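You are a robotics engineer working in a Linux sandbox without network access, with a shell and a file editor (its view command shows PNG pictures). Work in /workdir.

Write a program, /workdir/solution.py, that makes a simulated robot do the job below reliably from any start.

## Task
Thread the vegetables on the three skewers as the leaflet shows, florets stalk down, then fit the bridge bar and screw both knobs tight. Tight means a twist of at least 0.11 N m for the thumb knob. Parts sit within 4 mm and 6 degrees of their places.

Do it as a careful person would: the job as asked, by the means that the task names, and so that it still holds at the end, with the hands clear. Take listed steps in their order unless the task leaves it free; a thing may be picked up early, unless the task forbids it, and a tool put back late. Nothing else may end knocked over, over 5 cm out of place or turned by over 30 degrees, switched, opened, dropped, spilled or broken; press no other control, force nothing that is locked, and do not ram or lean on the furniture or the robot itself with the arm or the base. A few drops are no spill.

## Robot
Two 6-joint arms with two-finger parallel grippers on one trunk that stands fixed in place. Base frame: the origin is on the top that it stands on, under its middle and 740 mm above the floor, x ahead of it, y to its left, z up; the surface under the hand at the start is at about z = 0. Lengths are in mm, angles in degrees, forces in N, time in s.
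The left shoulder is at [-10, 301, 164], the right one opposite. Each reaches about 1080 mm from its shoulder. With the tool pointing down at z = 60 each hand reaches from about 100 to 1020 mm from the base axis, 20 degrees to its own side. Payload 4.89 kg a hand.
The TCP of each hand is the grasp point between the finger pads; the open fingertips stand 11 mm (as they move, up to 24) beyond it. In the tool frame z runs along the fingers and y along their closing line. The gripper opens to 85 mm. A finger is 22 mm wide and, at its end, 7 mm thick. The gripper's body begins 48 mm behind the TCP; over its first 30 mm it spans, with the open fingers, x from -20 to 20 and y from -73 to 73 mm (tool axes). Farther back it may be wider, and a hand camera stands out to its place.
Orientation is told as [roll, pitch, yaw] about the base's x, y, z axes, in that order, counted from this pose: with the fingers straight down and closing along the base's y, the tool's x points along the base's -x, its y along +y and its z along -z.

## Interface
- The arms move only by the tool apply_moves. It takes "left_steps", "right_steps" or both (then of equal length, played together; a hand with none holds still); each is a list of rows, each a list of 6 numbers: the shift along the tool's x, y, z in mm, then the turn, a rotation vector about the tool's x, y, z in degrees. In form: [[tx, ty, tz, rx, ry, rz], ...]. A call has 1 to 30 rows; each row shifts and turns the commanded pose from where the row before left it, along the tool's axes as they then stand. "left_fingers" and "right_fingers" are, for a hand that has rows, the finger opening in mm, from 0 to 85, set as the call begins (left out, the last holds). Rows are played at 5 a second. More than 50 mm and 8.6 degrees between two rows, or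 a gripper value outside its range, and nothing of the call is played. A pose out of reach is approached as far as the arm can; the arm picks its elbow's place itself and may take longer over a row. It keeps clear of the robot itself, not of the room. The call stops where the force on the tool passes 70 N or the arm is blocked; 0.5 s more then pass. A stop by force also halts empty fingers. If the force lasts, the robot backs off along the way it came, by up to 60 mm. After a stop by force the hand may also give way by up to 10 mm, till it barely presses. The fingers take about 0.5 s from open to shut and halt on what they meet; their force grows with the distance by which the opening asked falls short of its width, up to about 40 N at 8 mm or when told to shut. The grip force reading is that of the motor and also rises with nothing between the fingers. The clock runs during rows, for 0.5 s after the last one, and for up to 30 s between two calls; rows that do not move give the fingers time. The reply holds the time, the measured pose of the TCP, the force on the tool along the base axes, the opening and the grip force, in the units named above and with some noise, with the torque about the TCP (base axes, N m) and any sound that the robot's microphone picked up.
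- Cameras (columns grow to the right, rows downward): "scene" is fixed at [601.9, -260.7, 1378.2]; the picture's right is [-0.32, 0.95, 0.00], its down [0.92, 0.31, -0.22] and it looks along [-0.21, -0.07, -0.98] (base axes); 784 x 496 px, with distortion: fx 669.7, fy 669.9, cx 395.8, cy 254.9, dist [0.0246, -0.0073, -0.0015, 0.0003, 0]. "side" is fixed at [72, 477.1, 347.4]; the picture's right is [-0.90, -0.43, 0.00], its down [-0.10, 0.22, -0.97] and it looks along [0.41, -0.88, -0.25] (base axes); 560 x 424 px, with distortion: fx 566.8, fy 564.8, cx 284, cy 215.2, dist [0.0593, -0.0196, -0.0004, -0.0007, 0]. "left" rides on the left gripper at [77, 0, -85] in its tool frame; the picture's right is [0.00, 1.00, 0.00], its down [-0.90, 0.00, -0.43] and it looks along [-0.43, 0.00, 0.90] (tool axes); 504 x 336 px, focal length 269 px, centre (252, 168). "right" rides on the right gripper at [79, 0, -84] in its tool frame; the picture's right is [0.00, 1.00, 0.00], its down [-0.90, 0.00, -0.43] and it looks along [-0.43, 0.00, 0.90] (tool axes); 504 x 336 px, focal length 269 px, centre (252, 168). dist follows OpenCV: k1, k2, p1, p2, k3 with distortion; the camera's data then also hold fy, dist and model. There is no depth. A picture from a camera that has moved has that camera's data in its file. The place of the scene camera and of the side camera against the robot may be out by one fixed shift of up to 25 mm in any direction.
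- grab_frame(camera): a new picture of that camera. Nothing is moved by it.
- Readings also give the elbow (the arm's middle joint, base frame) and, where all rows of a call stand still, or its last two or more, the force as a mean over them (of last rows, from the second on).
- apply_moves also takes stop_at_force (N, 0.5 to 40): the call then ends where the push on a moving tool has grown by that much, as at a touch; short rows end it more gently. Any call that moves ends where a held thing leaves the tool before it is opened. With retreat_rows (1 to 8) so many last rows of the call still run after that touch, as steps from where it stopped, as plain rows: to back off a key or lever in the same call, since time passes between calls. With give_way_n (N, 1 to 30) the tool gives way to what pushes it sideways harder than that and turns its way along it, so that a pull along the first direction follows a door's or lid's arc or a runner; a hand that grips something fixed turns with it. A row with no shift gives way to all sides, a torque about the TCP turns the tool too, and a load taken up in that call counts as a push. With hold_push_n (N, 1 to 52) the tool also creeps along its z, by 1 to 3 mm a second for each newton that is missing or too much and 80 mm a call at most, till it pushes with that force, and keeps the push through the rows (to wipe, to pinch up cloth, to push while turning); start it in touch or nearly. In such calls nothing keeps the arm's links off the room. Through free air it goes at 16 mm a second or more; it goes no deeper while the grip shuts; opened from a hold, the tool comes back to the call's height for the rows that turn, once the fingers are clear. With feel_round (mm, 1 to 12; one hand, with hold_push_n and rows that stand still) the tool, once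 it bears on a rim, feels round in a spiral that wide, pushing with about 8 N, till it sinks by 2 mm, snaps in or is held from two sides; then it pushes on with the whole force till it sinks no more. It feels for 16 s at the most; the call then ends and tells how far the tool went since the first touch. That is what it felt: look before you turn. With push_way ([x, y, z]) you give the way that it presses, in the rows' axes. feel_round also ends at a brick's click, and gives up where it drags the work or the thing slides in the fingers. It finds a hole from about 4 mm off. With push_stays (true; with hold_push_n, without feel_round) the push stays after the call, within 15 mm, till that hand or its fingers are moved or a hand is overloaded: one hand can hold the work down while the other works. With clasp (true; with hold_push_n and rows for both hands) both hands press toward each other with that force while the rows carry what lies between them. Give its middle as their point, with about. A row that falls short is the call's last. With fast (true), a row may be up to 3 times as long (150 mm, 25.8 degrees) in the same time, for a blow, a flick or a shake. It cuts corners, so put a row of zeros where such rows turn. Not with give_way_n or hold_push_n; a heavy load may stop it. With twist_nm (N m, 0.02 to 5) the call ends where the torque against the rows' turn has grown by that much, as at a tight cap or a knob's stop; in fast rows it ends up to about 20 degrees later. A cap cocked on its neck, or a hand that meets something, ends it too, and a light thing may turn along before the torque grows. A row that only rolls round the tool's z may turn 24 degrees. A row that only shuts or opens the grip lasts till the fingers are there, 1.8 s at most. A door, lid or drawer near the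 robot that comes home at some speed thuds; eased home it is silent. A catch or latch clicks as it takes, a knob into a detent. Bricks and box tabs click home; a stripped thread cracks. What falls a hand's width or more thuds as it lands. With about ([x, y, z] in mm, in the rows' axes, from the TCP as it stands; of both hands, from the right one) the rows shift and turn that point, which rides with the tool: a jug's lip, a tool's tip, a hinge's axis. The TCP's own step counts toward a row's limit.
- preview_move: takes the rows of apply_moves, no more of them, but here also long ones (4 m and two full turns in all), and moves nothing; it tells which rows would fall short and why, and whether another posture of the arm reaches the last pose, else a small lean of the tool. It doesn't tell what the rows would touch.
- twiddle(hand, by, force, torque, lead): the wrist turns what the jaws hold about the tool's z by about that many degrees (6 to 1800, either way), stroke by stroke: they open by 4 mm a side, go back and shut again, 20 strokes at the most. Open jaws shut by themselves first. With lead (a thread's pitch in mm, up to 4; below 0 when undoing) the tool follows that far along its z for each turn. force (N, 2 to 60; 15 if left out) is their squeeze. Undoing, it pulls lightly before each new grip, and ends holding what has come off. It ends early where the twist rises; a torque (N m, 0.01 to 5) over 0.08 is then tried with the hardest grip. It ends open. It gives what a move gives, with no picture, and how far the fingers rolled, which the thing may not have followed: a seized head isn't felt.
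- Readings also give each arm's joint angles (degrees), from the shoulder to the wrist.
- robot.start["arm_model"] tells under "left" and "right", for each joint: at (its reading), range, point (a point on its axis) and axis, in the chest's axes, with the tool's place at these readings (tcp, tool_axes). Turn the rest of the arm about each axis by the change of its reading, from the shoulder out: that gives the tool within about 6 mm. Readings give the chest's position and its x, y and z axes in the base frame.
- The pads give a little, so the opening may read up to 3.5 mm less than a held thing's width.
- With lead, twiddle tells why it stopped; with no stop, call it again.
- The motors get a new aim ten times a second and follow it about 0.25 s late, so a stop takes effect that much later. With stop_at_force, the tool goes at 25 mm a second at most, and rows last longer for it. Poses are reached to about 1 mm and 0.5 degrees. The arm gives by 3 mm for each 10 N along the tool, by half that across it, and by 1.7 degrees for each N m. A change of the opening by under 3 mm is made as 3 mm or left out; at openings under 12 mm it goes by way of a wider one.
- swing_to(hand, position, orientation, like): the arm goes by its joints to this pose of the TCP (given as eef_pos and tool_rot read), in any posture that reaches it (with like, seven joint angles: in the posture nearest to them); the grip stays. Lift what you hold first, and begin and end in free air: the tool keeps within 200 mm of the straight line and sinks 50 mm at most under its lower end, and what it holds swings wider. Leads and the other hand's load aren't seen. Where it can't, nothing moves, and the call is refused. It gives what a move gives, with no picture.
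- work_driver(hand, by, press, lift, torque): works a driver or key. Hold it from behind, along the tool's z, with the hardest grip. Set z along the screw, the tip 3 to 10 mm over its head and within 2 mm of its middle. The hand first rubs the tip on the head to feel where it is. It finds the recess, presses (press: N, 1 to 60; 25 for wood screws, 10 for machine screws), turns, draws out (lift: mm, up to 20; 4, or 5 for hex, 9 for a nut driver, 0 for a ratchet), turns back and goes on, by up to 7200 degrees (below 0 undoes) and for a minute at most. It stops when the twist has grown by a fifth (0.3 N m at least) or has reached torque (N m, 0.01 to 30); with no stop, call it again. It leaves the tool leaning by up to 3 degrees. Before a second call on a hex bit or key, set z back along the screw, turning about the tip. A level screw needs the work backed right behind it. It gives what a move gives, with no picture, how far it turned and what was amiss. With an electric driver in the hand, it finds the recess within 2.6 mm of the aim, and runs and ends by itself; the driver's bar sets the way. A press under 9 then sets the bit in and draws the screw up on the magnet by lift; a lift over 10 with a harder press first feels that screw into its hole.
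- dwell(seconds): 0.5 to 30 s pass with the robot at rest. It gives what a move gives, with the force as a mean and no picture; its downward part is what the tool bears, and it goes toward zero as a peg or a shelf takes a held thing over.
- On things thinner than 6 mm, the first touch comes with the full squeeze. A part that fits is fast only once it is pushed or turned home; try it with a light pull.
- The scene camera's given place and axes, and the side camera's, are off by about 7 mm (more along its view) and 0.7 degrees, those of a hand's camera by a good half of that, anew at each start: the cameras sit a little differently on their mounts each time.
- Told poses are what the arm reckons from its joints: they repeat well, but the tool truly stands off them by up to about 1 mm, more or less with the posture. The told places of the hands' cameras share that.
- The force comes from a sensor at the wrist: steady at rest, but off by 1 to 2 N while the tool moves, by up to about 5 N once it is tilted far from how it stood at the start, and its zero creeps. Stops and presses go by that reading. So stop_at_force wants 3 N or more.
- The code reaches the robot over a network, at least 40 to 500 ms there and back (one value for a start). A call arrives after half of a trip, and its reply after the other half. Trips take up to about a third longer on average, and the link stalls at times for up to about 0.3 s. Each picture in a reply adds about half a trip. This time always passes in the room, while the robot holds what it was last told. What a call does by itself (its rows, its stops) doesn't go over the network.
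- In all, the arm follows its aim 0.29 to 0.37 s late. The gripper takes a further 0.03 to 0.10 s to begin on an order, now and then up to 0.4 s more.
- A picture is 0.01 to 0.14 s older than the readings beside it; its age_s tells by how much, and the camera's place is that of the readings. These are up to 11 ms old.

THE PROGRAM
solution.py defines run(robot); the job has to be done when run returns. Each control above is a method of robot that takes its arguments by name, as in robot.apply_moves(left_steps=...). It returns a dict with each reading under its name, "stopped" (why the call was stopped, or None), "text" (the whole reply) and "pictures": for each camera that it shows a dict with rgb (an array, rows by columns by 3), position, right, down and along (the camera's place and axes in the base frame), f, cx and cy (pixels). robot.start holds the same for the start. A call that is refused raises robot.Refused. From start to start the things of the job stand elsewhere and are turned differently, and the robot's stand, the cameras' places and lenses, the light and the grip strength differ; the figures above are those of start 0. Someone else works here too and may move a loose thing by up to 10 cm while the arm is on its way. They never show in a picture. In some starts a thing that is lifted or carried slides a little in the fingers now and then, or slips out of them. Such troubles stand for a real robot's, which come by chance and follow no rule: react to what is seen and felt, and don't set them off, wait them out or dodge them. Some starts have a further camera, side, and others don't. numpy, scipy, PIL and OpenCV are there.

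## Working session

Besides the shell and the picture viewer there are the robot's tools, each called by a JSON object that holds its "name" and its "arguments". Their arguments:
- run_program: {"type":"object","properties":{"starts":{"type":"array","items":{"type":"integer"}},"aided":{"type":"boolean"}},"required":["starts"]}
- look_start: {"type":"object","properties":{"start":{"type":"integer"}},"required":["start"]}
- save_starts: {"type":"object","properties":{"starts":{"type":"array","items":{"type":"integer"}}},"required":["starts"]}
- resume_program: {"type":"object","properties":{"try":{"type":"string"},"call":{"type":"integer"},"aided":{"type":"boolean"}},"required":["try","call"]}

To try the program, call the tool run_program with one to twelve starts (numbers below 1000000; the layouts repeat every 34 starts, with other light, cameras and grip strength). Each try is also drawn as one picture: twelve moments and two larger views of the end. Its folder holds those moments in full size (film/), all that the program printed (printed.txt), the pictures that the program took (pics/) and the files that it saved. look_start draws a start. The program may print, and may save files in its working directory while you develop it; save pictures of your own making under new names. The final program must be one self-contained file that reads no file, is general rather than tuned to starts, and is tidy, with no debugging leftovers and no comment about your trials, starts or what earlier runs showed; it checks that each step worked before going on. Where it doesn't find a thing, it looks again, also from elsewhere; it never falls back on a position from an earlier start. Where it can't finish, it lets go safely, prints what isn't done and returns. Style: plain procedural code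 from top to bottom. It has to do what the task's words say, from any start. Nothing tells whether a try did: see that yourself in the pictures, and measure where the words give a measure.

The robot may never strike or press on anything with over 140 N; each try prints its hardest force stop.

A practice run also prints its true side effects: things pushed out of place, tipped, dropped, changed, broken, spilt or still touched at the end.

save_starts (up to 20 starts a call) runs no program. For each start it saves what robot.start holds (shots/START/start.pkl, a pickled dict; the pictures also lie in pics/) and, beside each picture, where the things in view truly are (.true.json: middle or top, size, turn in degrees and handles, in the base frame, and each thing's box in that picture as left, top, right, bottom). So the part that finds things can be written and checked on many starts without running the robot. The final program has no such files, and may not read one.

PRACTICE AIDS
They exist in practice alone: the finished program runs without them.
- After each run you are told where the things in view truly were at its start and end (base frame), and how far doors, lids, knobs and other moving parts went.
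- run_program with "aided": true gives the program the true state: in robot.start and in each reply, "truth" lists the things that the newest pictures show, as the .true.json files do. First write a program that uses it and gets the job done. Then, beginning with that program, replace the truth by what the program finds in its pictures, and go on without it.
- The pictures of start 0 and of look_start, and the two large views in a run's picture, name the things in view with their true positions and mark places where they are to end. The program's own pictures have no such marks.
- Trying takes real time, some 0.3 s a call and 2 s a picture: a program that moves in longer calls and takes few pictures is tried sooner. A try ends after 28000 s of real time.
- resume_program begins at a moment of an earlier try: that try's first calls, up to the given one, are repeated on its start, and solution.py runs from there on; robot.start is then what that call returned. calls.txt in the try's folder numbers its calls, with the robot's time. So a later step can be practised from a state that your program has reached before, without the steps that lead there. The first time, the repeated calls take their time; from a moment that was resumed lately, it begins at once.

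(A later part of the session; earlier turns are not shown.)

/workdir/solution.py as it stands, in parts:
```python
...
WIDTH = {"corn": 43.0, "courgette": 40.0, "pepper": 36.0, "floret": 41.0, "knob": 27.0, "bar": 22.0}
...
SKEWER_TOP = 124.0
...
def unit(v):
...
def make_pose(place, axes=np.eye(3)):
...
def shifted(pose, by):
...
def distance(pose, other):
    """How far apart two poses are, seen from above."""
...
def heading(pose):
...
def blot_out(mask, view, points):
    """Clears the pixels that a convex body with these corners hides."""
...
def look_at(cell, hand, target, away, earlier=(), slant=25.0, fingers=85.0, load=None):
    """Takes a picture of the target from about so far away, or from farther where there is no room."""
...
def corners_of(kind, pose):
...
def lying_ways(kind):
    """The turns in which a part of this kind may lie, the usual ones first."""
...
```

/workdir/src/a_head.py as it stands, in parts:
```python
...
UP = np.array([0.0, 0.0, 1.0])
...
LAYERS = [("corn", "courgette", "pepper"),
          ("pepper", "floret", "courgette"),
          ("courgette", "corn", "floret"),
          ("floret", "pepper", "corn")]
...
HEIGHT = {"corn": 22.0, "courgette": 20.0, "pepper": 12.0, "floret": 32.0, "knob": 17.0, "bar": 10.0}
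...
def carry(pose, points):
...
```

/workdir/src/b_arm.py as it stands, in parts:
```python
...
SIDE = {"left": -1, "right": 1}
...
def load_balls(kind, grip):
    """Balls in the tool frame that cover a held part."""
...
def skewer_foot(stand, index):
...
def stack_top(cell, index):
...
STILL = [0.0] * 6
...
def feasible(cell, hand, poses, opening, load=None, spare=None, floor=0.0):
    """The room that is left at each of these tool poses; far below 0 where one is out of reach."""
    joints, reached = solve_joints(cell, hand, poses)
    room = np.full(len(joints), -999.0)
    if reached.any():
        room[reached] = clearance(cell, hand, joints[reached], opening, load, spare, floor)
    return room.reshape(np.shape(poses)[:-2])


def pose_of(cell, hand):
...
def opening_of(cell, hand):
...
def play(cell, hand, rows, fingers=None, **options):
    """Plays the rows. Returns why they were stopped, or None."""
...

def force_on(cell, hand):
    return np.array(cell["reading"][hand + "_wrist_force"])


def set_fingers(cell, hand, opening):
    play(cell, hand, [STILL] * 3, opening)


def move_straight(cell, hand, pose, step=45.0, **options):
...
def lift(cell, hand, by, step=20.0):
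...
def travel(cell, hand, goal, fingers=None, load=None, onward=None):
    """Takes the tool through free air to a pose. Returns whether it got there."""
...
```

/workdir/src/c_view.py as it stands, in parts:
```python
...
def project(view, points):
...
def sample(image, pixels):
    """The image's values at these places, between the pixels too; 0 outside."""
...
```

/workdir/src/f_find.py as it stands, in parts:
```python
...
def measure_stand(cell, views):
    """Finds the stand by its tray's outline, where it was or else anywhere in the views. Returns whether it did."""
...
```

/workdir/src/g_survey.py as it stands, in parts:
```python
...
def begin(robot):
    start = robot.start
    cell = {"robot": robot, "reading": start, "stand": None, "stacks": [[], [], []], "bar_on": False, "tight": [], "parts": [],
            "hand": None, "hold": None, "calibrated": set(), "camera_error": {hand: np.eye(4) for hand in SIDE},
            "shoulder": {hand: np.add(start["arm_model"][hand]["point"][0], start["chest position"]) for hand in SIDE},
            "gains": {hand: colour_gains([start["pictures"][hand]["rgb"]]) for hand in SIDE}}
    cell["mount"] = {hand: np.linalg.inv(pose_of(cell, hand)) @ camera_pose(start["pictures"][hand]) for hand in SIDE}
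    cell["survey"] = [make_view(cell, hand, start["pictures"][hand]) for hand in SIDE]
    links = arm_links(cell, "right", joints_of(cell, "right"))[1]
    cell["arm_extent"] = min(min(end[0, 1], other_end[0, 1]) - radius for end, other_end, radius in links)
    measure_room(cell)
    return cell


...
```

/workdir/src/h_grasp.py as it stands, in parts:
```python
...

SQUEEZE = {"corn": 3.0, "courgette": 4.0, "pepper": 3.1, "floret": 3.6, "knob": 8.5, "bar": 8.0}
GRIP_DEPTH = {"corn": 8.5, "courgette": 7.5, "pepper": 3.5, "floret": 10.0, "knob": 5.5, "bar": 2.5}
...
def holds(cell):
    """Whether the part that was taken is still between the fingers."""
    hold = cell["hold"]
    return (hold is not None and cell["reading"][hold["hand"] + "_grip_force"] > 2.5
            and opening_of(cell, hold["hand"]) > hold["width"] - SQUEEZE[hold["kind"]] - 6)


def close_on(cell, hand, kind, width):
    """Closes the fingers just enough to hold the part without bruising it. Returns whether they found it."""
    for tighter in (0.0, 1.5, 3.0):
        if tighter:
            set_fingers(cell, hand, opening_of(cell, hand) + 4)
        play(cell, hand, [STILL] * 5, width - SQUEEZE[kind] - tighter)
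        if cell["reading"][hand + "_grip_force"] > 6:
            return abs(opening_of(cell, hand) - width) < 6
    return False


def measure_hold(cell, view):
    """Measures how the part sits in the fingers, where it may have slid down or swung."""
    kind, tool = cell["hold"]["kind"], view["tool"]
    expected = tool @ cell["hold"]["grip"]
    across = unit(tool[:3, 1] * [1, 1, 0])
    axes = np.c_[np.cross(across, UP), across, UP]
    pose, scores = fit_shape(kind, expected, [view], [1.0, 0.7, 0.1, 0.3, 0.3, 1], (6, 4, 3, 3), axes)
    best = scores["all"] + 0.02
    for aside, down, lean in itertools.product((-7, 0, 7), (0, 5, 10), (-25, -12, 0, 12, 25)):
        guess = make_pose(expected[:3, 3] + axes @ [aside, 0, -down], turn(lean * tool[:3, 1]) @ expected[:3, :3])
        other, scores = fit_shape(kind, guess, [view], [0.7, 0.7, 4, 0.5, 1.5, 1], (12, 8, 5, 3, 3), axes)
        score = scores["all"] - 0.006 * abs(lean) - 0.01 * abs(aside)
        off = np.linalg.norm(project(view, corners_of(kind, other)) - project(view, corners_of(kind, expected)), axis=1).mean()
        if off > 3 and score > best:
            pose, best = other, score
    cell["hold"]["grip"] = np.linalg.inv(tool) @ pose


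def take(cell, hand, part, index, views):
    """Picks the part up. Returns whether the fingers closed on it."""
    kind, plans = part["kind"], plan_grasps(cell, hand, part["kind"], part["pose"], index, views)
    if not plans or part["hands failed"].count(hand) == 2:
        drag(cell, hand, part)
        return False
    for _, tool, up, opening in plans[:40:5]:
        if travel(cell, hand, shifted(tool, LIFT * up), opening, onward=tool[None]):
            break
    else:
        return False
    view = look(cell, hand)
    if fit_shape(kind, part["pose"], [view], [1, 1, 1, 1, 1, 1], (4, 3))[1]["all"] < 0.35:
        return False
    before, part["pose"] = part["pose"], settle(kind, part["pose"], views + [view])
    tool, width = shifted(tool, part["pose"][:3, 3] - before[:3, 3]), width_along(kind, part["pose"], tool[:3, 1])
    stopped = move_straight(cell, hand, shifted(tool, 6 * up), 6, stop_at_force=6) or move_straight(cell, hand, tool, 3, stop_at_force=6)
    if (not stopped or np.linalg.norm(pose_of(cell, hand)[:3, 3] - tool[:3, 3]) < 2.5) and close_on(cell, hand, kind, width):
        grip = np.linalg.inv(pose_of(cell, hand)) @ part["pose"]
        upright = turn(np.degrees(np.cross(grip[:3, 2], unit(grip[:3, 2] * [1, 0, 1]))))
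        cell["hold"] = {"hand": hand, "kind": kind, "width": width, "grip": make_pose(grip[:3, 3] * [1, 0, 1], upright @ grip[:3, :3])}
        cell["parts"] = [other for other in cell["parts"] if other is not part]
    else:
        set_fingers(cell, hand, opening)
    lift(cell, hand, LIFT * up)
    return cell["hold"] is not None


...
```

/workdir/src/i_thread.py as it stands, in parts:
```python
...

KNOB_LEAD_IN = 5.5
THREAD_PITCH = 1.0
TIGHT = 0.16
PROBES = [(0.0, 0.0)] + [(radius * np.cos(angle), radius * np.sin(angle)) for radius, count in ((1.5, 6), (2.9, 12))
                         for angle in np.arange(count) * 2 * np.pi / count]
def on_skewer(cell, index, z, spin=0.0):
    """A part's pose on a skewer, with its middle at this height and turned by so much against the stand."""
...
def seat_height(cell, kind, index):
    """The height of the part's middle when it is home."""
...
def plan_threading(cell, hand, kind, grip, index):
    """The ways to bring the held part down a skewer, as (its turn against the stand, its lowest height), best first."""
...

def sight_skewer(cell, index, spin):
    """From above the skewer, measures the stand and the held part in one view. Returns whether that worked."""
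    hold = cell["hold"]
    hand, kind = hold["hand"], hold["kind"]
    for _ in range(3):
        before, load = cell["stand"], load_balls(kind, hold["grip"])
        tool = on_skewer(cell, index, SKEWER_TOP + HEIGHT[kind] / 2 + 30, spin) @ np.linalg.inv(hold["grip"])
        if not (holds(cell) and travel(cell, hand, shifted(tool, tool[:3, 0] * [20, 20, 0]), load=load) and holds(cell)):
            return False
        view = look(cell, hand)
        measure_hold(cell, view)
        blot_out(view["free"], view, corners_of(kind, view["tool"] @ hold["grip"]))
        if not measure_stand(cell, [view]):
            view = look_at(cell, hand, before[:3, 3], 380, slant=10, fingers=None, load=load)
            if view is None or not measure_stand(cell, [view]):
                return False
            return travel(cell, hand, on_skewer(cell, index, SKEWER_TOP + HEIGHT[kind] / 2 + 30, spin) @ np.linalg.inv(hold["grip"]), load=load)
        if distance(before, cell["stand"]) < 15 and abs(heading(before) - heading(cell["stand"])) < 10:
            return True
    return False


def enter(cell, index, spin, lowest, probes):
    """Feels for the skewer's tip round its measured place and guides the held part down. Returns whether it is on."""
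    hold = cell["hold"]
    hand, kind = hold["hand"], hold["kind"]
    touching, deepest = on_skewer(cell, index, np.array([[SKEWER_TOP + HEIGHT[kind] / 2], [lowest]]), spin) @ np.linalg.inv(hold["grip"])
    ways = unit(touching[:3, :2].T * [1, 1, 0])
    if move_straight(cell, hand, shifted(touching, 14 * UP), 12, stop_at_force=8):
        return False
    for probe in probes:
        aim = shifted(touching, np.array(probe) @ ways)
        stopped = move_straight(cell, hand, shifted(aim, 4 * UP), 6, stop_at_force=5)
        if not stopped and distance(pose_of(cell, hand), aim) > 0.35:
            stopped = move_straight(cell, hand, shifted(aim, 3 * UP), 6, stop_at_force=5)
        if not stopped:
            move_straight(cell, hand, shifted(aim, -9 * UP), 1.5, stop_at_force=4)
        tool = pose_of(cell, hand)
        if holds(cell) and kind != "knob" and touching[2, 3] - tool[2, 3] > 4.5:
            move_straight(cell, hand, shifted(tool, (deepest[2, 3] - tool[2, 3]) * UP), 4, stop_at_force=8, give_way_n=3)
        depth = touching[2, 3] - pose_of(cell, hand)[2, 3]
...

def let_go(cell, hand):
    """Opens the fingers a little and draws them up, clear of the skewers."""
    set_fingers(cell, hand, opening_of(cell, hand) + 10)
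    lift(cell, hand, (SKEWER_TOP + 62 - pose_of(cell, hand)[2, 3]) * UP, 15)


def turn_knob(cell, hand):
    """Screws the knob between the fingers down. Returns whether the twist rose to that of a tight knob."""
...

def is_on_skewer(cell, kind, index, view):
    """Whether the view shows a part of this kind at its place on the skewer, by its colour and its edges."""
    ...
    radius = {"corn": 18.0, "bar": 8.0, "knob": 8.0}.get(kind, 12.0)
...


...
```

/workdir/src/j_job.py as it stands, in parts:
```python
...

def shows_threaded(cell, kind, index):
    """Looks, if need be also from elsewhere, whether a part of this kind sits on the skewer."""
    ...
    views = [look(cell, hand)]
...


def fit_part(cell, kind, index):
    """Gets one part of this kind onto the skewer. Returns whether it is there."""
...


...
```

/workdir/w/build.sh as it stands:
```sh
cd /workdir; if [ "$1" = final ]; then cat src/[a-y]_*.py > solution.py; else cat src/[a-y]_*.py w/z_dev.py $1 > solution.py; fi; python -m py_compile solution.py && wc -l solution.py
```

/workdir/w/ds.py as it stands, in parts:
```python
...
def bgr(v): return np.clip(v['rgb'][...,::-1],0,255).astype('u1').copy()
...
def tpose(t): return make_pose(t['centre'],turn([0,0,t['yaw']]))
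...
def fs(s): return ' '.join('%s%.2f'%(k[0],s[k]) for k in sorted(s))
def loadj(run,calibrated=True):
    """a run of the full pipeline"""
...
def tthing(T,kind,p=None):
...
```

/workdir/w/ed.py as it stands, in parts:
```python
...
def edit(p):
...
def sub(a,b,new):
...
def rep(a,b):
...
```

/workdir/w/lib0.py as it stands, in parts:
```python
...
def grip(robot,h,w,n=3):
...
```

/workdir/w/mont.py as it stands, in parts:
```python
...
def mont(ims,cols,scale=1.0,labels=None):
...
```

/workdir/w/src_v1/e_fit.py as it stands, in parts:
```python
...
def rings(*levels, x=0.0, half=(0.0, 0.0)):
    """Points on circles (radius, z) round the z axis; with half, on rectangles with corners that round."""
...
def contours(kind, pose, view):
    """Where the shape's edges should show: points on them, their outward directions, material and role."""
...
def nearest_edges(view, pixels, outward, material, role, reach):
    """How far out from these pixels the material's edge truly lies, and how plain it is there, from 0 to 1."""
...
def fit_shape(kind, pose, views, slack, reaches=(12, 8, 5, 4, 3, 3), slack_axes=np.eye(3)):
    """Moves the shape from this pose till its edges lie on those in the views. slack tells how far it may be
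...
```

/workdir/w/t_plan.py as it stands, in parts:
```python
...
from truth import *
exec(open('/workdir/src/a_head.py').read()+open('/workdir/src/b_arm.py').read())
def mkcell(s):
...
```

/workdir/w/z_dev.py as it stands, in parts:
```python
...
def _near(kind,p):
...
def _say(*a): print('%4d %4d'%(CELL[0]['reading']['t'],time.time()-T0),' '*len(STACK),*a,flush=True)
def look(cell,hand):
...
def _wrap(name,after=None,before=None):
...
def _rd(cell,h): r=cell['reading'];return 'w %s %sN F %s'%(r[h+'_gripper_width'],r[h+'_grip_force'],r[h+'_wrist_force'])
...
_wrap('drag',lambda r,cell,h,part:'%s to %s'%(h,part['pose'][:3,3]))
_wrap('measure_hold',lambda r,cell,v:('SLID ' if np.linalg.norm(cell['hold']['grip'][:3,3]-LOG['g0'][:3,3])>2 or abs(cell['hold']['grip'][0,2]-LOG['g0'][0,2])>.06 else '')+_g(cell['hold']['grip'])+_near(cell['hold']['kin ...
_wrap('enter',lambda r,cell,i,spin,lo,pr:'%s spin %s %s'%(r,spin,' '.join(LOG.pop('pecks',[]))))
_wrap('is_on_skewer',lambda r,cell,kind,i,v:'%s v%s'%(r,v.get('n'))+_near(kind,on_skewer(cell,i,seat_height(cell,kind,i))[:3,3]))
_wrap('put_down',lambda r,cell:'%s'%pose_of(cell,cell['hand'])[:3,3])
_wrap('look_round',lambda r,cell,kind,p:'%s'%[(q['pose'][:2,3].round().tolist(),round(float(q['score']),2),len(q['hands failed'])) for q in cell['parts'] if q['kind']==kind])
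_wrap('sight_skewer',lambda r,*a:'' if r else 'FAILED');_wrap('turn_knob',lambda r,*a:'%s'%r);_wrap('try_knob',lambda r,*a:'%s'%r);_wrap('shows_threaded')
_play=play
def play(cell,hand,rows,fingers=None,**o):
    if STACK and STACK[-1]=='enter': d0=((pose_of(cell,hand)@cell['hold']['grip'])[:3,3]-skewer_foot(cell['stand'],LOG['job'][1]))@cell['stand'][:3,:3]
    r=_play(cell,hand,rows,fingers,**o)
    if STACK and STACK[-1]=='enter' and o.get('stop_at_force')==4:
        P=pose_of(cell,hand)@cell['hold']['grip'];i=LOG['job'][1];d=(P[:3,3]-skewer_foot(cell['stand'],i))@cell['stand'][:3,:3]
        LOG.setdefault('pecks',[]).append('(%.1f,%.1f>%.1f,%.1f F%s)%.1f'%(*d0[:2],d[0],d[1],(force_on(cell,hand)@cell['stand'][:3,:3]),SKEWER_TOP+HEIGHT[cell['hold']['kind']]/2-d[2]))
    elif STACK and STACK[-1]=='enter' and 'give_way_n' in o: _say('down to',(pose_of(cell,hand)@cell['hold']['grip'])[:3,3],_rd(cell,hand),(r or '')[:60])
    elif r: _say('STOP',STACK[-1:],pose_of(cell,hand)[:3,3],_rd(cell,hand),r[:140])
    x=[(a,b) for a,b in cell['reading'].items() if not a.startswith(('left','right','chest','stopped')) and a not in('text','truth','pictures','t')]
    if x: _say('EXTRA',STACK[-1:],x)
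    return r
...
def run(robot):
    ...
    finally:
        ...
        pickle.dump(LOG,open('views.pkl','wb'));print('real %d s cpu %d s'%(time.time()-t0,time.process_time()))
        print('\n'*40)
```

```bash
cd /workdir && cat > w/t1.py <<'E'
from ds import *
cell,V,D=loadj('014_start12')
print([(v['n'],v['tag'].split('/')[-1],v['hold']['kind'] if v.get('hold') else None) for v in V if v.get('hold')])
def outline(kind,grip,view):
    edges=[]
    for points,outward,material,role in contours(kind,view['tool']@grip,view):
        pixels=project(view,points);offset,plain=nearest_edges(view,pixels,outward,material,role,4)
        keep=(plain>.5)&(abs(outward[:,1])>.6)
        if keep.any(): edges.append(((pixels+offset[:,None]*outward)[keep],outward[keep],material,role))
    return edges
def slid(view,edges,dy=0):
    o,p=np.hstack([nearest_edges(view,px+[0,dy],out,m,r,12) for px,out,m,r in edges])
    g=p>.3
    return len(p),g.sum(),np.percentile(abs(o[g]),[50,70]).round(1).tolist() if g.any() else None,round(float(np.mean(g&(abs(o)<2.5))),2)
ref=None
for v in V:
    if not v.get('hold'): continue
    if v['tag'].endswith('take') or 'note' in v['tag']: ref=v;E=outline(v['hold']['kind'],v['hold']['grip'],v);continue
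    if ref is None: continue
    print(v['n'],ref['n'],v['hold']['kind'],slid(v,E),'shift5',slid(v,E,5),slid(v,E,-5),'shift15',slid(v,E,15))
E
python w/t1.py 2>&1 | cut -c1-1500
```

```text
[(25, 'sight_skewer', 'corn'), (31, 'sight_skewer', 'courgette'), (37, 'sight_skewer', 'pepper'), (43, 'sight_skewer', 'pepper'), (49, 'sight_skewer', 'floret'), (55, 'sight_skewer', 'courgette'), (61, 'sight_skewer', 'courgette'), (67, 'sight_skewer', 'corn'), (73, 'sight_skewer', 'floret'), (79, 'sight_skewer', 'floret'), (85, 'sight_skewer', 'pepper'), (91, 'sight_skewer', 'corn'), (92, 'sight_skewer', 'corn'), (98, 'sight_skewer', 'bar'), (104, 'sight_skewer', 'knob'), (109, 'sight_skewer', 'knob'), (110, 'sight_skewer', 'knob')]
```

```bash
cd /workdir && cat > w/t1.py <<'E'
from ds import *
cell,V,D=loadj('014_start12')
def outline(kind,grip,view):
    edges=[]
    for points,outward,material,role in contours(kind,view['tool']@grip,view):
        pixels=project(view,points);offset,plain=nearest_edges(view,pixels,outward,material,role,4)
        keep=(plain>.5)&(abs(outward[:,1])>.6)
        if keep.any(): edges.append(((pixels+offset[:,None]*outward)[keep],outward[keep],material,role))
    return edges
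def slid(view,edges,dy=0):
    o,p=np.hstack([nearest_edges(view,px+[0,dy],out,m,r,12) for px,out,m,r in edges])
    g=p>.3
    return len(p),int(g.sum()),np.percentile(abs(o[g]),[50,70]).round(1).tolist() if g.any() else None,round(float(np.mean(g&(abs(o)<2.5))),2)
ims=[]
for v in V:
    if not v.get('hold') or V[v['n']-1].get('hold'): continue
    ref=V[v['n']-1];E=outline(v['hold']['kind'],v['hold']['grip'],ref)
    print(v['n'],ref['tag'],v['hold']['kind'],slid(v,E),'shift5',slid(v,E,5),slid(v,E,-5),'shift15',slid(v,E,15))
    for w in (ref,v):
        im=cv2.resize(bgr(w)[160:310,182:322],None,fx=1.3,fy=1.3)
        for px,out,m,r in E:
            for p in px: cv2.circle(im,tuple(((p-[182,160])*1.3).astype(int).tolist()),1,(0,255,255),-1)
        ims.append(im)
cv2.imwrite('w/a.png',np.vstack([np.hstack(ims[k:k+10]) for k in (0,10,20)]))
E
python w/t1.py 2>&1 | cut -c1-250
```

```text
25 fit_part/take/note_hold corn (91, 91, [0.7, 1.3], 0.88) shift5 (91, 91, [4.7, 5.2], 0.13) (91, 91, [3.9, 4.7], 0.1) shift15 (91, 73, [11.0, 11.8], 0.03)
31 fit_part/take/note_hold courgette (91, 91, [0.4, 0.6], 1.0) shift5 (91, 91, [4.5, 4.8], 0.04) (91, 91, [4.5, 5.2], 0.01) shift15 (91, 52, [11.9, 12.0], 0.0)
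37 fit_part/take/note_hold pepper (31, 31, [0.8, 1.2], 0.81) shift5 (31, 31, [5.3, 5.8], 0.06) (31, 31, [4.2, 5.1], 0.13) shift15 (31, 14, [6.0, 6.9], 0.03)
43 fit_part/take/note_hold pepper (44, 44, [0.7, 1.2], 0.8) shift5 (44, 44, [4.8, 5.3], 0.11) (44, 44, [4.7, 5.4], 0.02) shift15 (44, 36, [7.1, 11.8], 0.0)
49 fit_part/take/note_hold floret (43, 43, [0.4, 0.7], 0.98) shift5 (43, 43, [4.7, 5.0], 0.09) (43, 43, [4.5, 5.1], 0.09) shift15 (43, 30, [9.6, 10.8], 0.12)
55 fit_part/take/note_hold courgette (92, 92, [0.3, 0.5], 1.0) shift5 (92, 92, [4.7, 5.0], 0.03) (92, 92, [4.6, 4.8], 0.02) shift15 (92, 53, [11.8, 12.0], 0.01)
61 fit_part/take/note_hold courgette (93, 93, [0.4, 0.6], 0.91) shift5 (93, 93, [4.2, 4.7], 0.16) (93, 93, [4.9, 5.4], 0.0) shift15 (93, 69, [11.5, 11.9], 0.0)
67 fit_part/take/note_hold corn (91, 90, [0.3, 0.7], 0.96) shift5 (91, 90, [4.6, 5.0], 0.08) (91, 90, [4.4, 4.9], 0.07) shift15 (91, 71, [10.2, 11.5], 0.02)
73 fit_part/take/note_hold floret (53, 53, [0.7, 1.3], 0.94) shift5 (53, 53, [4.9, 5.4], 0.11) (53, 53, [4.2, 5.0], 0.11) shift15 (53, 37, [10.8, 11.3], 0.13)
79 fit_part/take/note_hold floret (43, 42, [0.4, 0.8], 0.91) shift5 (43, 42, [4.4, 5.0], 0.12) (43, 43, [4.4, 4.9], 0.14) shift15 (43, 36, [7.7, 10.9], 0.09)
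85 fit_part/take/note_hold pepper (39, 39, [0.9, 4.2], 0.59) shift5 (39, 39, [5.8, 6.0], 0.21) (39, 39, [4.0, 4.2], 0.36) shift15 (39, 18, [10.1, 11.7], 0.0)
91 fit_part/take/note_hold corn (18, 18, [2.5, 3.1], 0.5) shift5 (18, 18, [5.9, 7.9], 0.11) (18, 18, [3.5, 4.3], 0.39) shift15 (18, 16, [8.6, 10.9], 0.06)
98 fit_part/take/note_hold bar (35, 35, [0.4, 0.8], 0.74) shift5 (35, 35, [4.7, 5.0], 0.11) (35, 35, [4.9, 5.3], 0.09) shift15 (35, 17, [9.4, 11.4], 0.03)
104 fit_part/take/note_hold knob (21, 21, [0.4, 0.7], 0.95) shift5 (21, 21, [5.1, 5.3], 0.05) (21, 21, [4.6, 4.8], 0.05) shift15 (21, 15, [6.0, 9.6], 0.1)
109 fit_part/take/note_hold knob (25, 25, [0.2, 0.3], 1.0) shift5 (25, 25, [4.5, 4.7], 0.04) (25, 25, [4.8, 5.0], 0.0) shift15 (25, 13, [12.0, 12.0], 0.0)
```

View /workdir/w/a.png

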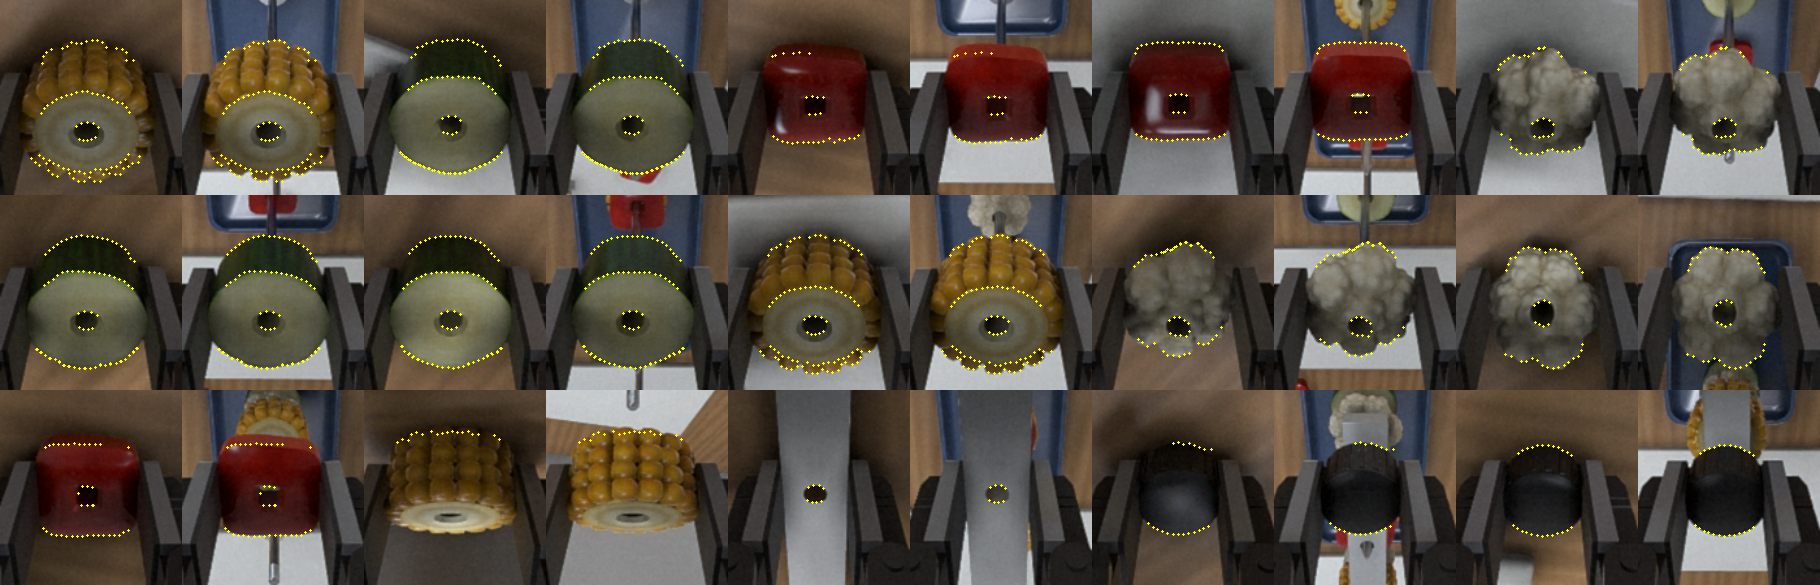

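```bash
cd /workdir && cat > w/t1.py <<'E'
from ds import *
def sc(cell,kind,index,view):
    best=None
    for spin in (0,30,60) if kind=='pepper' else (0,):
        pose,scores=fit_shape(kind,on_skewer(cell,index,seat_height(cell,kind,index),spin),[view],[0.5,0.5,1.5,1,1,10],(6,4,3,3))
        if best is None or scores['all']>best[1]['all']: best=pose,scores
    pose,scores=best
    radius={"corn":18.0,"bar":8.0,"knob":8.0}.get(kind,12.0)
    pixels=project(view,carry(pose,rings((radius,min(HEIGHT[kind]/2,11)))))
    colour=sample(view["maps"]["metal" if kind=="bar" else kind]*view["free"],pixels).mean()
    return '%s c%.2f %s z%.1f'%(kind[:4],colour,fs(scores),pose[2,3]-seat_height(cell,kind,index))
for run in ('014_start12','015_start30','015_start17','015_start10'):
    cell,V,D=loadj(run)
    for v in V:
        if 'height_on' in v['tag'] or 'shows_thr' in v['tag'] or (run[:3]=='014' and v['tag']=='fit_part'):
            cell['stacks']=v['stacks'];cell['stand']=v['stand'];kind,i=v['job']
            if run=='015_start30' and v['n'] in(35,48): measure_stand(cell,[v])
            t=tthing(v['all'],kind,skewer_foot(cell['stand'],i)+seat_height(cell,kind,i)*UP)
            ok=np.linalg.norm(t['centre']-skewer_foot(cell['stand'],i)-seat_height(cell,kind,i)*UP)<6
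            s=sc(cell,kind,i,v)
            # the next layer's kind, which is not there
            nxt=LAYERS[(len(cell['stacks'][i])+1)%4][i] if kind in LAYERS[0]+('floret',) else 'knob'
            cell['stacks']=[list(x) for x in v['stacks']]
            if ok and kind!='knob' and kind!='bar':
                cell['stacks'][i].append(kind)
                if len(cell['stacks'][i])==4: nxt='bar' if i==1 else 'knob'
                s+='  | absent: '+sc(cell,nxt,i,v)
            print(run[4:],v['n'],ok,s)
E
python w/t1.py 2>&1 | cut -c1-250
```

```text
start12 26 True corn c0.91 a0.78 b0.87 f0.93 h0.37 z0.7  | absent: pepp c0.00 a0.07 b0.00 h0.30 z-0.0
start12 32 True cour c0.94 a0.64 b0.76 f0.70 h0.29 z-1.0  | absent: flor c0.04 a0.15 b0.01 h0.62 z-0.1
start12 38 True pepp c0.94 a0.78 b0.89 h0.64 z2.3  | absent: cour c0.00 a0.03 b0.00 f0.00 h0.24 z-0.0
start12 44 True pepp c0.97 a0.67 b0.85 h0.29 z-1.4  | absent: cour c0.00 a0.01 b0.00 f0.00 h0.09 z0.0
start12 50 True flor c0.86 a0.53 b0.51 h0.72 z0.0  | absent: corn c0.00 a0.10 b0.00 f0.06 h0.62 z0.1
start12 56 True cour c0.94 a0.74 b0.76 f0.85 h0.56 z3.4  | absent: flor c0.01 a0.19 b0.12 h0.46 z-0.2
start12 62 True cour c0.97 a0.79 b0.94 f0.86 h0.28 z-0.4  | absent: flor c0.11 a0.12 b0.05 h0.40 z0.2
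start12 68 True corn c0.97 a0.76 b0.86 f0.91 h0.19 z0.2  | absent: pepp c0.00 a0.07 b0.00 h0.35 z0.1
start12 74 True flor c0.90 a0.61 b0.60 h0.78 z1.9  | absent: corn c0.00 a0.08 b0.00 f0.07 h0.48 z-0.2
start12 80 True flor c0.96 a0.57 b0.52 h0.86 z0.7  | absent: knob c0.03 a0.04 b0.05 z0.4
start12 86 True pepp c0.98 a0.68 b0.84 h0.20 z0.2  | absent: bar c0.00 a0.18 f0.12 h0.45 z-0.1
start12 93 True corn c0.86 a0.74 b0.79 f0.88 h0.28 z0.3  | absent: knob c0.00 a0.07 b0.07 z0.0
start12 99 True bar c1.00 a0.77 f0.79 h0.75 z0.2
start30 28 True pepp c0.94 a0.74 b0.92 h0.46 z-0.5  | absent: pepp c0.96 a0.57 b0.58 h0.69 z-0.7
start30 34 False flor c0.02 a0.07 b0.01 h0.24 z-0.3
start30 35 False flor c0.23 a0.07 b0.03 h0.21 z-0.5
start30 47 False flor c0.00 a0.08 b0.00 h0.36 z-0.3
start30 48 False flor c0.16 a0.19 b0.12 h0.44 z0.3
start30 56 True flor c0.44 a0.52 b0.54 h0.62 z-1.9  | absent: flor c0.00 a0.03 b0.01 h0.08 z-0.5
start30 74 False pepp c0.99 a0.45 b0.51 h0.38 z0.9
start17 20 True flor c0.66 a0.57 b0.57 h0.71 z-0.1  | absent: pepp c0.00 a0.13 b0.00 h0.58 z-0.0
start10 29 True pepp c0.89 a0.71 b0.82 h0.58 z0.1  | absent: pepp c0.89 a0.49 b0.53 h0.51 z-2.1
```

```bash
cd /workdir && cat > w/t1.py <<'E'
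from ds import *
cell,V,D=loadj('015_start30')
ims=[]
for v in V:
    if v['tag'].endswith('take'):
        kind=v['job'][0];t=tthing(v['all'],kind,v['tool'][:3,3]);P=tpose(t)
        if t['tilt']<3: print(v['n'],kind,t['centre'],fs(fit_shape(kind,P,[v],[1]*6,(4,3))[1]))
        ims.append(bgr(v))
cv2.imwrite('w/a.png',mont(ims,4) if 0 else np.vstack([np.hstack((ims+[ims[0]*0]*4)[k:k+4]) for k in (0,4)]))
E
python w/t1.py 2>&1 | cut -c1-250
```

```text
26 pepper [550.0, -582.0, 6.0] a0.91 b0.97 h0.92
63 pepper [582.0, -545.0, 6.0] a0.60 b0.69 h0.41
72 pepper [519.0, -508.0, 6.0] a0.65 b0.62 h0.96
```

View /workdir/w/a.png

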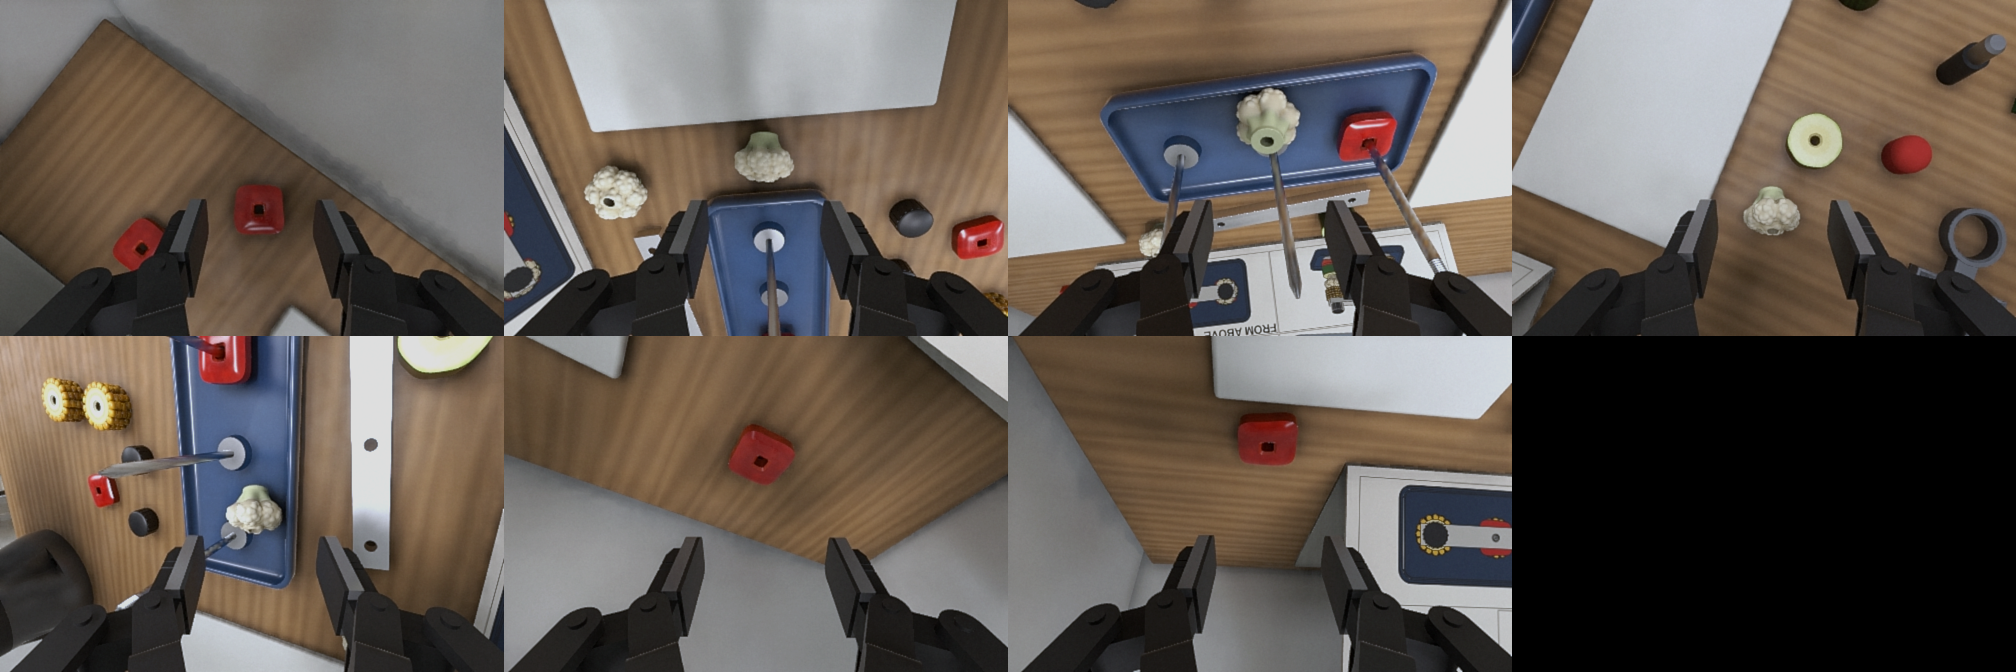

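```bash
cd /workdir && cp -r src w/src_v2 && cat > w/e1.py <<'E'
from ed import *
edit('src/h_grasp.py')
rep('''SQUEEZE = {"corn": 3.0, "courgette": 4.0, "pepper": 3.1, "floret": 3.6, "knob": 8.5, "bar": 8.0}''',
    '''SQUEEZE = {"corn": 3.0, "courgette": 4.2, "pepper": 4.3, "floret": 4.0, "knob": 8.5, "bar": 8.0}
FIRM_GRIP = 9.5''')
rep('''opening_of(cell, hold["hand"]) > hold["width"] - SQUEEZE[hold["kind"]] - 6)''','''opening_of(cell, hold["hand"]) > hold["width"] - 8)''')
sub('def close_on(','def take(','''def close_on(cell, hand, kind, width):
    """Closes the fingers just enough to hold the part without bruising it. Returns whether they found it as wide as it looked."""
    opening = width - SQUEEZE[kind]
    while opening > min(width, WIDTH[kind]) - SQUEEZE[kind] - 7:
        play(cell, hand, [STILL] * 5, opening)
        force = cell["reading"][hand + "_grip_force"]
        if force > FIRM_GRIP:
            return abs(opening_of(cell, hand) - width) < 5
        if force > 2.5:
            set_fingers(cell, hand, opening_of(cell, hand) + 3)
        opening -= 1.5 if force > 2.5 else 3.0
    return False


def held_edges(kind, grip, view):
    """Where the upper and lower edges of a part that was just taken show in the hand's camera."""
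    edges = []
    for points, outward, material, role in contours(kind, view["tool"] @ grip, view):
        pixels = project(view, points)
        offset, plain = nearest_edges(view, pixels, outward, material, role, 4)
        keep = (plain > 0.5) & (abs(outward[:, 1]) > 0.6)
        if keep.any():
            edges.append(((pixels + offset[:, None] * outward)[keep], outward[keep], material, role))
    return edges


def slide_seen(cell, view):
    """By how many pixels the held part has slid or swung in the fingers since it was taken."""
    found = [nearest_edges(view, *edge, 12) for edge in cell["hold"]["edges"]]
    offset, plain = np.hstack(found + [np.zeros((2, 0))])
    return np.percentile(np.where(plain > 0.3, abs(offset), 12), 40) if len(offset) >= 8 else 0.0


''')
rep('''        cell["hold"] = {"hand": hand, "kind": kind, "width": width, "grip": make_pose(grip[:3, 3] * [1, 0, 1], upright @ grip[:3, :3])}
''','''        grip = make_pose(grip[:3, 3] * [1, 0, 1], upright @ grip[:3, :3])
        cell["hold"] = {"hand": hand, "kind": kind, "width": width, "grip": grip, "slid": False,
                        "edges": held_edges(kind, grip, look(cell, hand))}
''')
edit('src/i_thread.py')
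sub('def sight_skewer(','def let_go(','''def sight_skewer(cell, index, spin):
    """Measures the stand from above the skewer, checks the held part's seat in the fingers, and holds the part ready."""
    hold = cell["hold"]
    hand, kind, load = hold["hand"], hold["kind"], load_balls(hold["kind"], hold["grip"])
    for _ in range(3):
        before = cell["stand"]
        ready = on_skewer(cell, index, SKEWER_TOP + HEIGHT[kind] / 2 + 30, spin) @ np.linalg.inv(hold["grip"])
        across = unit(ready[:3, 1] * [1, 1, 0])
        upright = make_pose(ready[:3, 3] + 20 * np.cross(across, -UP), np.c_[np.cross(across, -UP), across, -UP])
        if not any(holds(cell) and travel(cell, hand, pose, load=load) for pose in (upright, ready)) or not holds(cell):
            return False
        view = look(cell, hand)
        hold["slid"] = slide_seen(cell, view) > 3.5
        if hold["slid"]:
            return False
        blot_out(view["free"], view, corners_of(kind, view["tool"] @ hold["grip"]))
        if not measure_stand(cell, [view]):
            view = look_at(cell, hand, before[:3, 3], 380, slant=10, fingers=None, load=load)
            if view is None or not measure_stand(cell, [view]):
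                return False
        if distance(before, cell["stand"]) < 15 and abs(heading(before) - heading(cell["stand"])) < 10:
            near = distance(pose_of(cell, hand), ready) < 25 and np.trace(pose_of(cell, hand)[:3, :3].T @ ready[:3, :3]) > 2.95
            return near or travel(cell, hand, ready, load=load)
    return False


def peck(cell, hand, aim):
    """Comes down gently on the skewer's tip at this tool pose, and goes on a little way where the hole takes the tip."""
    stopped = move_straight(cell, hand, shifted(aim, 4 * UP), 6, stop_at_force=5)
    if not stopped and distance(pose_of(cell, hand), aim) > 0.35:
        stopped = move_straight(cell, hand, shifted(aim, 3 * UP), 6, stop_at_force=5)
    if not stopped:
        move_straight(cell, hand, shifted(aim, -9 * UP), 1.5, stop_at_force=4)


def slide_down(cell, hand, z, force):
    tool = pose_of(cell, hand)
    move_straight(cell, hand, shifted(tool, (z - tool[2, 3]) * UP), 3.5, stop_at_force=force, give_way_n=3)


def enter(cell, index, spin, lowest, probes):
    """Feels for the skewer's tip round its measured place and guides the held part down. Returns whether it is on."""
    hold = cell["hold"]
    hand, kind = hold["hand"], hold["kind"]
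    touching, deepest = on_skewer(cell, index, np.array([[SKEWER_TOP + HEIGHT[kind] / 2], [lowest]]), spin) @ np.linalg.inv(hold["grip"])
    ways = unit(touching[:3, :2].T * [1, 1, 0])
    if move_straight(cell, hand, shifted(touching, 14 * UP), 12, stop_at_force=8):
        return False
    for probe in probes:
        peck(cell, hand, shifted(touching, (cell["aim_error"][hand] + probe) @ ways))
        tool = pose_of(cell, hand)
        if holds(cell) and touching[2, 3] - tool[2, 3] > 4.5:
            if kind != "knob":
                slide_down(cell, hand, touching[2, 3] - 14, 6)
            hold["slid"] = slide_seen(cell, look(cell, hand)) > 5
        depth = touching[2, 3] - pose_of(cell, hand)[2, 3]
        if holds(cell) and not hold["slid"] and depth > (4.5 if kind == "knob" else 11):
            found = np.clip(ways @ (tool - touching)[:3, 3], -3, 3)
            cell["aim_error"][hand] += 0.3 * (found - cell["aim_error"][hand])
            if kind != "knob":
                slide_down(cell, hand, deepest[2, 3], 8)
            return True
        lift(cell, hand, (max(depth, 0) + 4) * UP)
        if depth < -1:
            hold["grip"] = np.linalg.inv(tool) @ shifted(tool @ hold["grip"], depth * UP)
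        if depth < -1 or hold["slid"] or not holds(cell):
            break
    return False


''')
rep('KNOB_LEAD_IN = 5.5\n','')
sub('def is_on_skewer(',None,'''def seen_on_skewer(cell, kind, index, view):
    """Whether the view shows a part of this kind at its place on the skewer, by its colour and its edges."""
    seat = on_skewer(cell, index, seat_height(cell, kind, index))
    fits = [fit_shape(kind, seat @ make_pose([0, 0, 0], way), [view], [0.5, 0.5, 1.5, 1, 1, 10], (6, 4, 3, 3))
            for way in next(lying_ways(kind))]
    pose, scores = max(fits, key=lambda fit: fit[1]["all"])
    radius = {"corn": 18.0, "bar": 8.0, "knob": 8.0}.get(kind, 12.0)
    pixels = project(view, carry(pose, rings((radius, min(HEIGHT[kind] / 2, 11)))))
    colour = sample(view["maps"]["metal" if kind == "bar" else kind] * view["free"], pixels).mean()
    return min(colour, scores["all"]) > 0.3


def thread(cell, index):
    """Puts the held part on a skewer and lets go of it there. Returns whether it did."""
    hold = cell["hold"]
    hand, kind = hold["hand"], hold["kind"]
    for probes in (PROBES[:7], PROBES[:7], PROBES):
        for spin, lowest in plan_threading(cell, hand, kind, hold["grip"], index)[:9:3]:
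            if not hold["slid"] and sight_skewer(cell, index, spin):
                break
        else:
            return False
        if enter(cell, index, spin, lowest, probes):
            if kind == "knob":
                turn_knob(cell, hand)
            let_go(cell, hand)
            return True
        lift(cell, hand, 25 * UP)
    return False


''')
edit('src/j_job.py')
sub('def shows_threaded(','def fit_part(','''def shows_threaded(cell, kind, index, felt):
    """Looks whether a part sits on the skewer: one view must show it where it was felt to go on, else two."""
    hand, view = cell["hand"], look(cell, cell["hand"])
    first = seen_on_skewer(cell, kind, index, view)
    if first and felt:
        return True
    top = skewer_foot(cell["stand"], index) + stack_top(cell, index) * UP
    other = look_at(cell, hand, top, 240, [view], slant=18)
    if other is None or not measure_stand(cell, [view, other]):
        return felt
    return (any if felt else all)(seen_on_skewer(cell, kind, index, each) for each in (view, other))


''')
rep('shows_threaded(cell, kind, index):','shows_threaded(cell, kind, index, threaded):')
edit('src/g_survey.py')
rep('''"camera_error": {hand: np.eye(4) for hand in SIDE},
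''','''"camera_error": {hand: np.eye(4) for hand in SIDE},
            "aim_error": {hand: np.zeros(2) for hand in SIDE},
''')
edit('w/z_dev.py')
sub("_wrap('measure_hold'","_wrap('enter'","""_wrap('slide_seen',lambda r,cell,v:'%.1f of %d v%s'%(r,sum(len(e[0]) for e in cell['hold']['edges']),v['n'])+_near(cell['hold']['kind'],(v['tool']@cell['hold']['grip'])[:3,3]))
""")
rep("""'%s spin %s %s'%(r,spin,""","""'%s spin %s aim %s %s'%(r,spin,cell['aim_error'][cell['hand']],""")
rep("_wrap('is_on_skewer'","_wrap('seen_on_skewer'")
rep("_wrap('shows_threaded')","_wrap('shows_threaded');_wrap('peck');_wrap('slide_down')")
rep("if STACK and STACK[-1]=='enter': d0=","if STACK and STACK[-1]=='peck': d0=")
rep("if STACK and STACK[-1]=='enter' and o.get('stop_at_force')==4:","if STACK and STACK[-1]=='peck' and o.get('stop_at_force')==4:")
rep("""'(%.1f,%.1f>%.1f,%.1f F%s)%.1f'%(*d0[:2],d[0],d[1],(force_on(cell,hand)@cell['stand'][:3,:3]),""","""'(%.1f,%.1f)%.1f'%(d[0],d[1],""")
rep("elif STACK and STACK[-1]=='enter' and 'give_way_n' in o: _say('down to',(pose_of(cell,hand)@cell['hold']['grip'])[:3,3],_rd(cell,hand),(r or '')[:60])",
    "elif STACK and STACK[-1]=='slide_down':\n        if r: _say('down to',(pose_of(cell,hand)@cell['hold']['grip'])[:3,3],_rd(cell,hand),(r or '')[:60])")
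rep("not in('text','truth','pictures','t')]\n    if x","not in('text','truth','pictures','t','head pan, tilt')]\n    if x")
rep("""    return r
_begin=begin""","""    return r
_begin=begin""")
rep("print('\\n'*40)","")
edit('src/b_arm.py')
sub('def force_on(','def set_fingers(','')
E
python w/e1.py; grep -n "head pan" runs/015_start10/printed.txt | head -1 | cut -c1-200; sh w/build.sh; python -m pyflakes solution.py 2>&1 | head
```

```text
1:   6    4   EXTRA ['survey'] [('head pan, tilt', [-55.6, 51.7])]
1601 solution.py
python3.13: No module named pyflakes
```

```bash
cd /workdir && sh w/build.sh w/x_torque.py
```

```text
1619 solution.py
```

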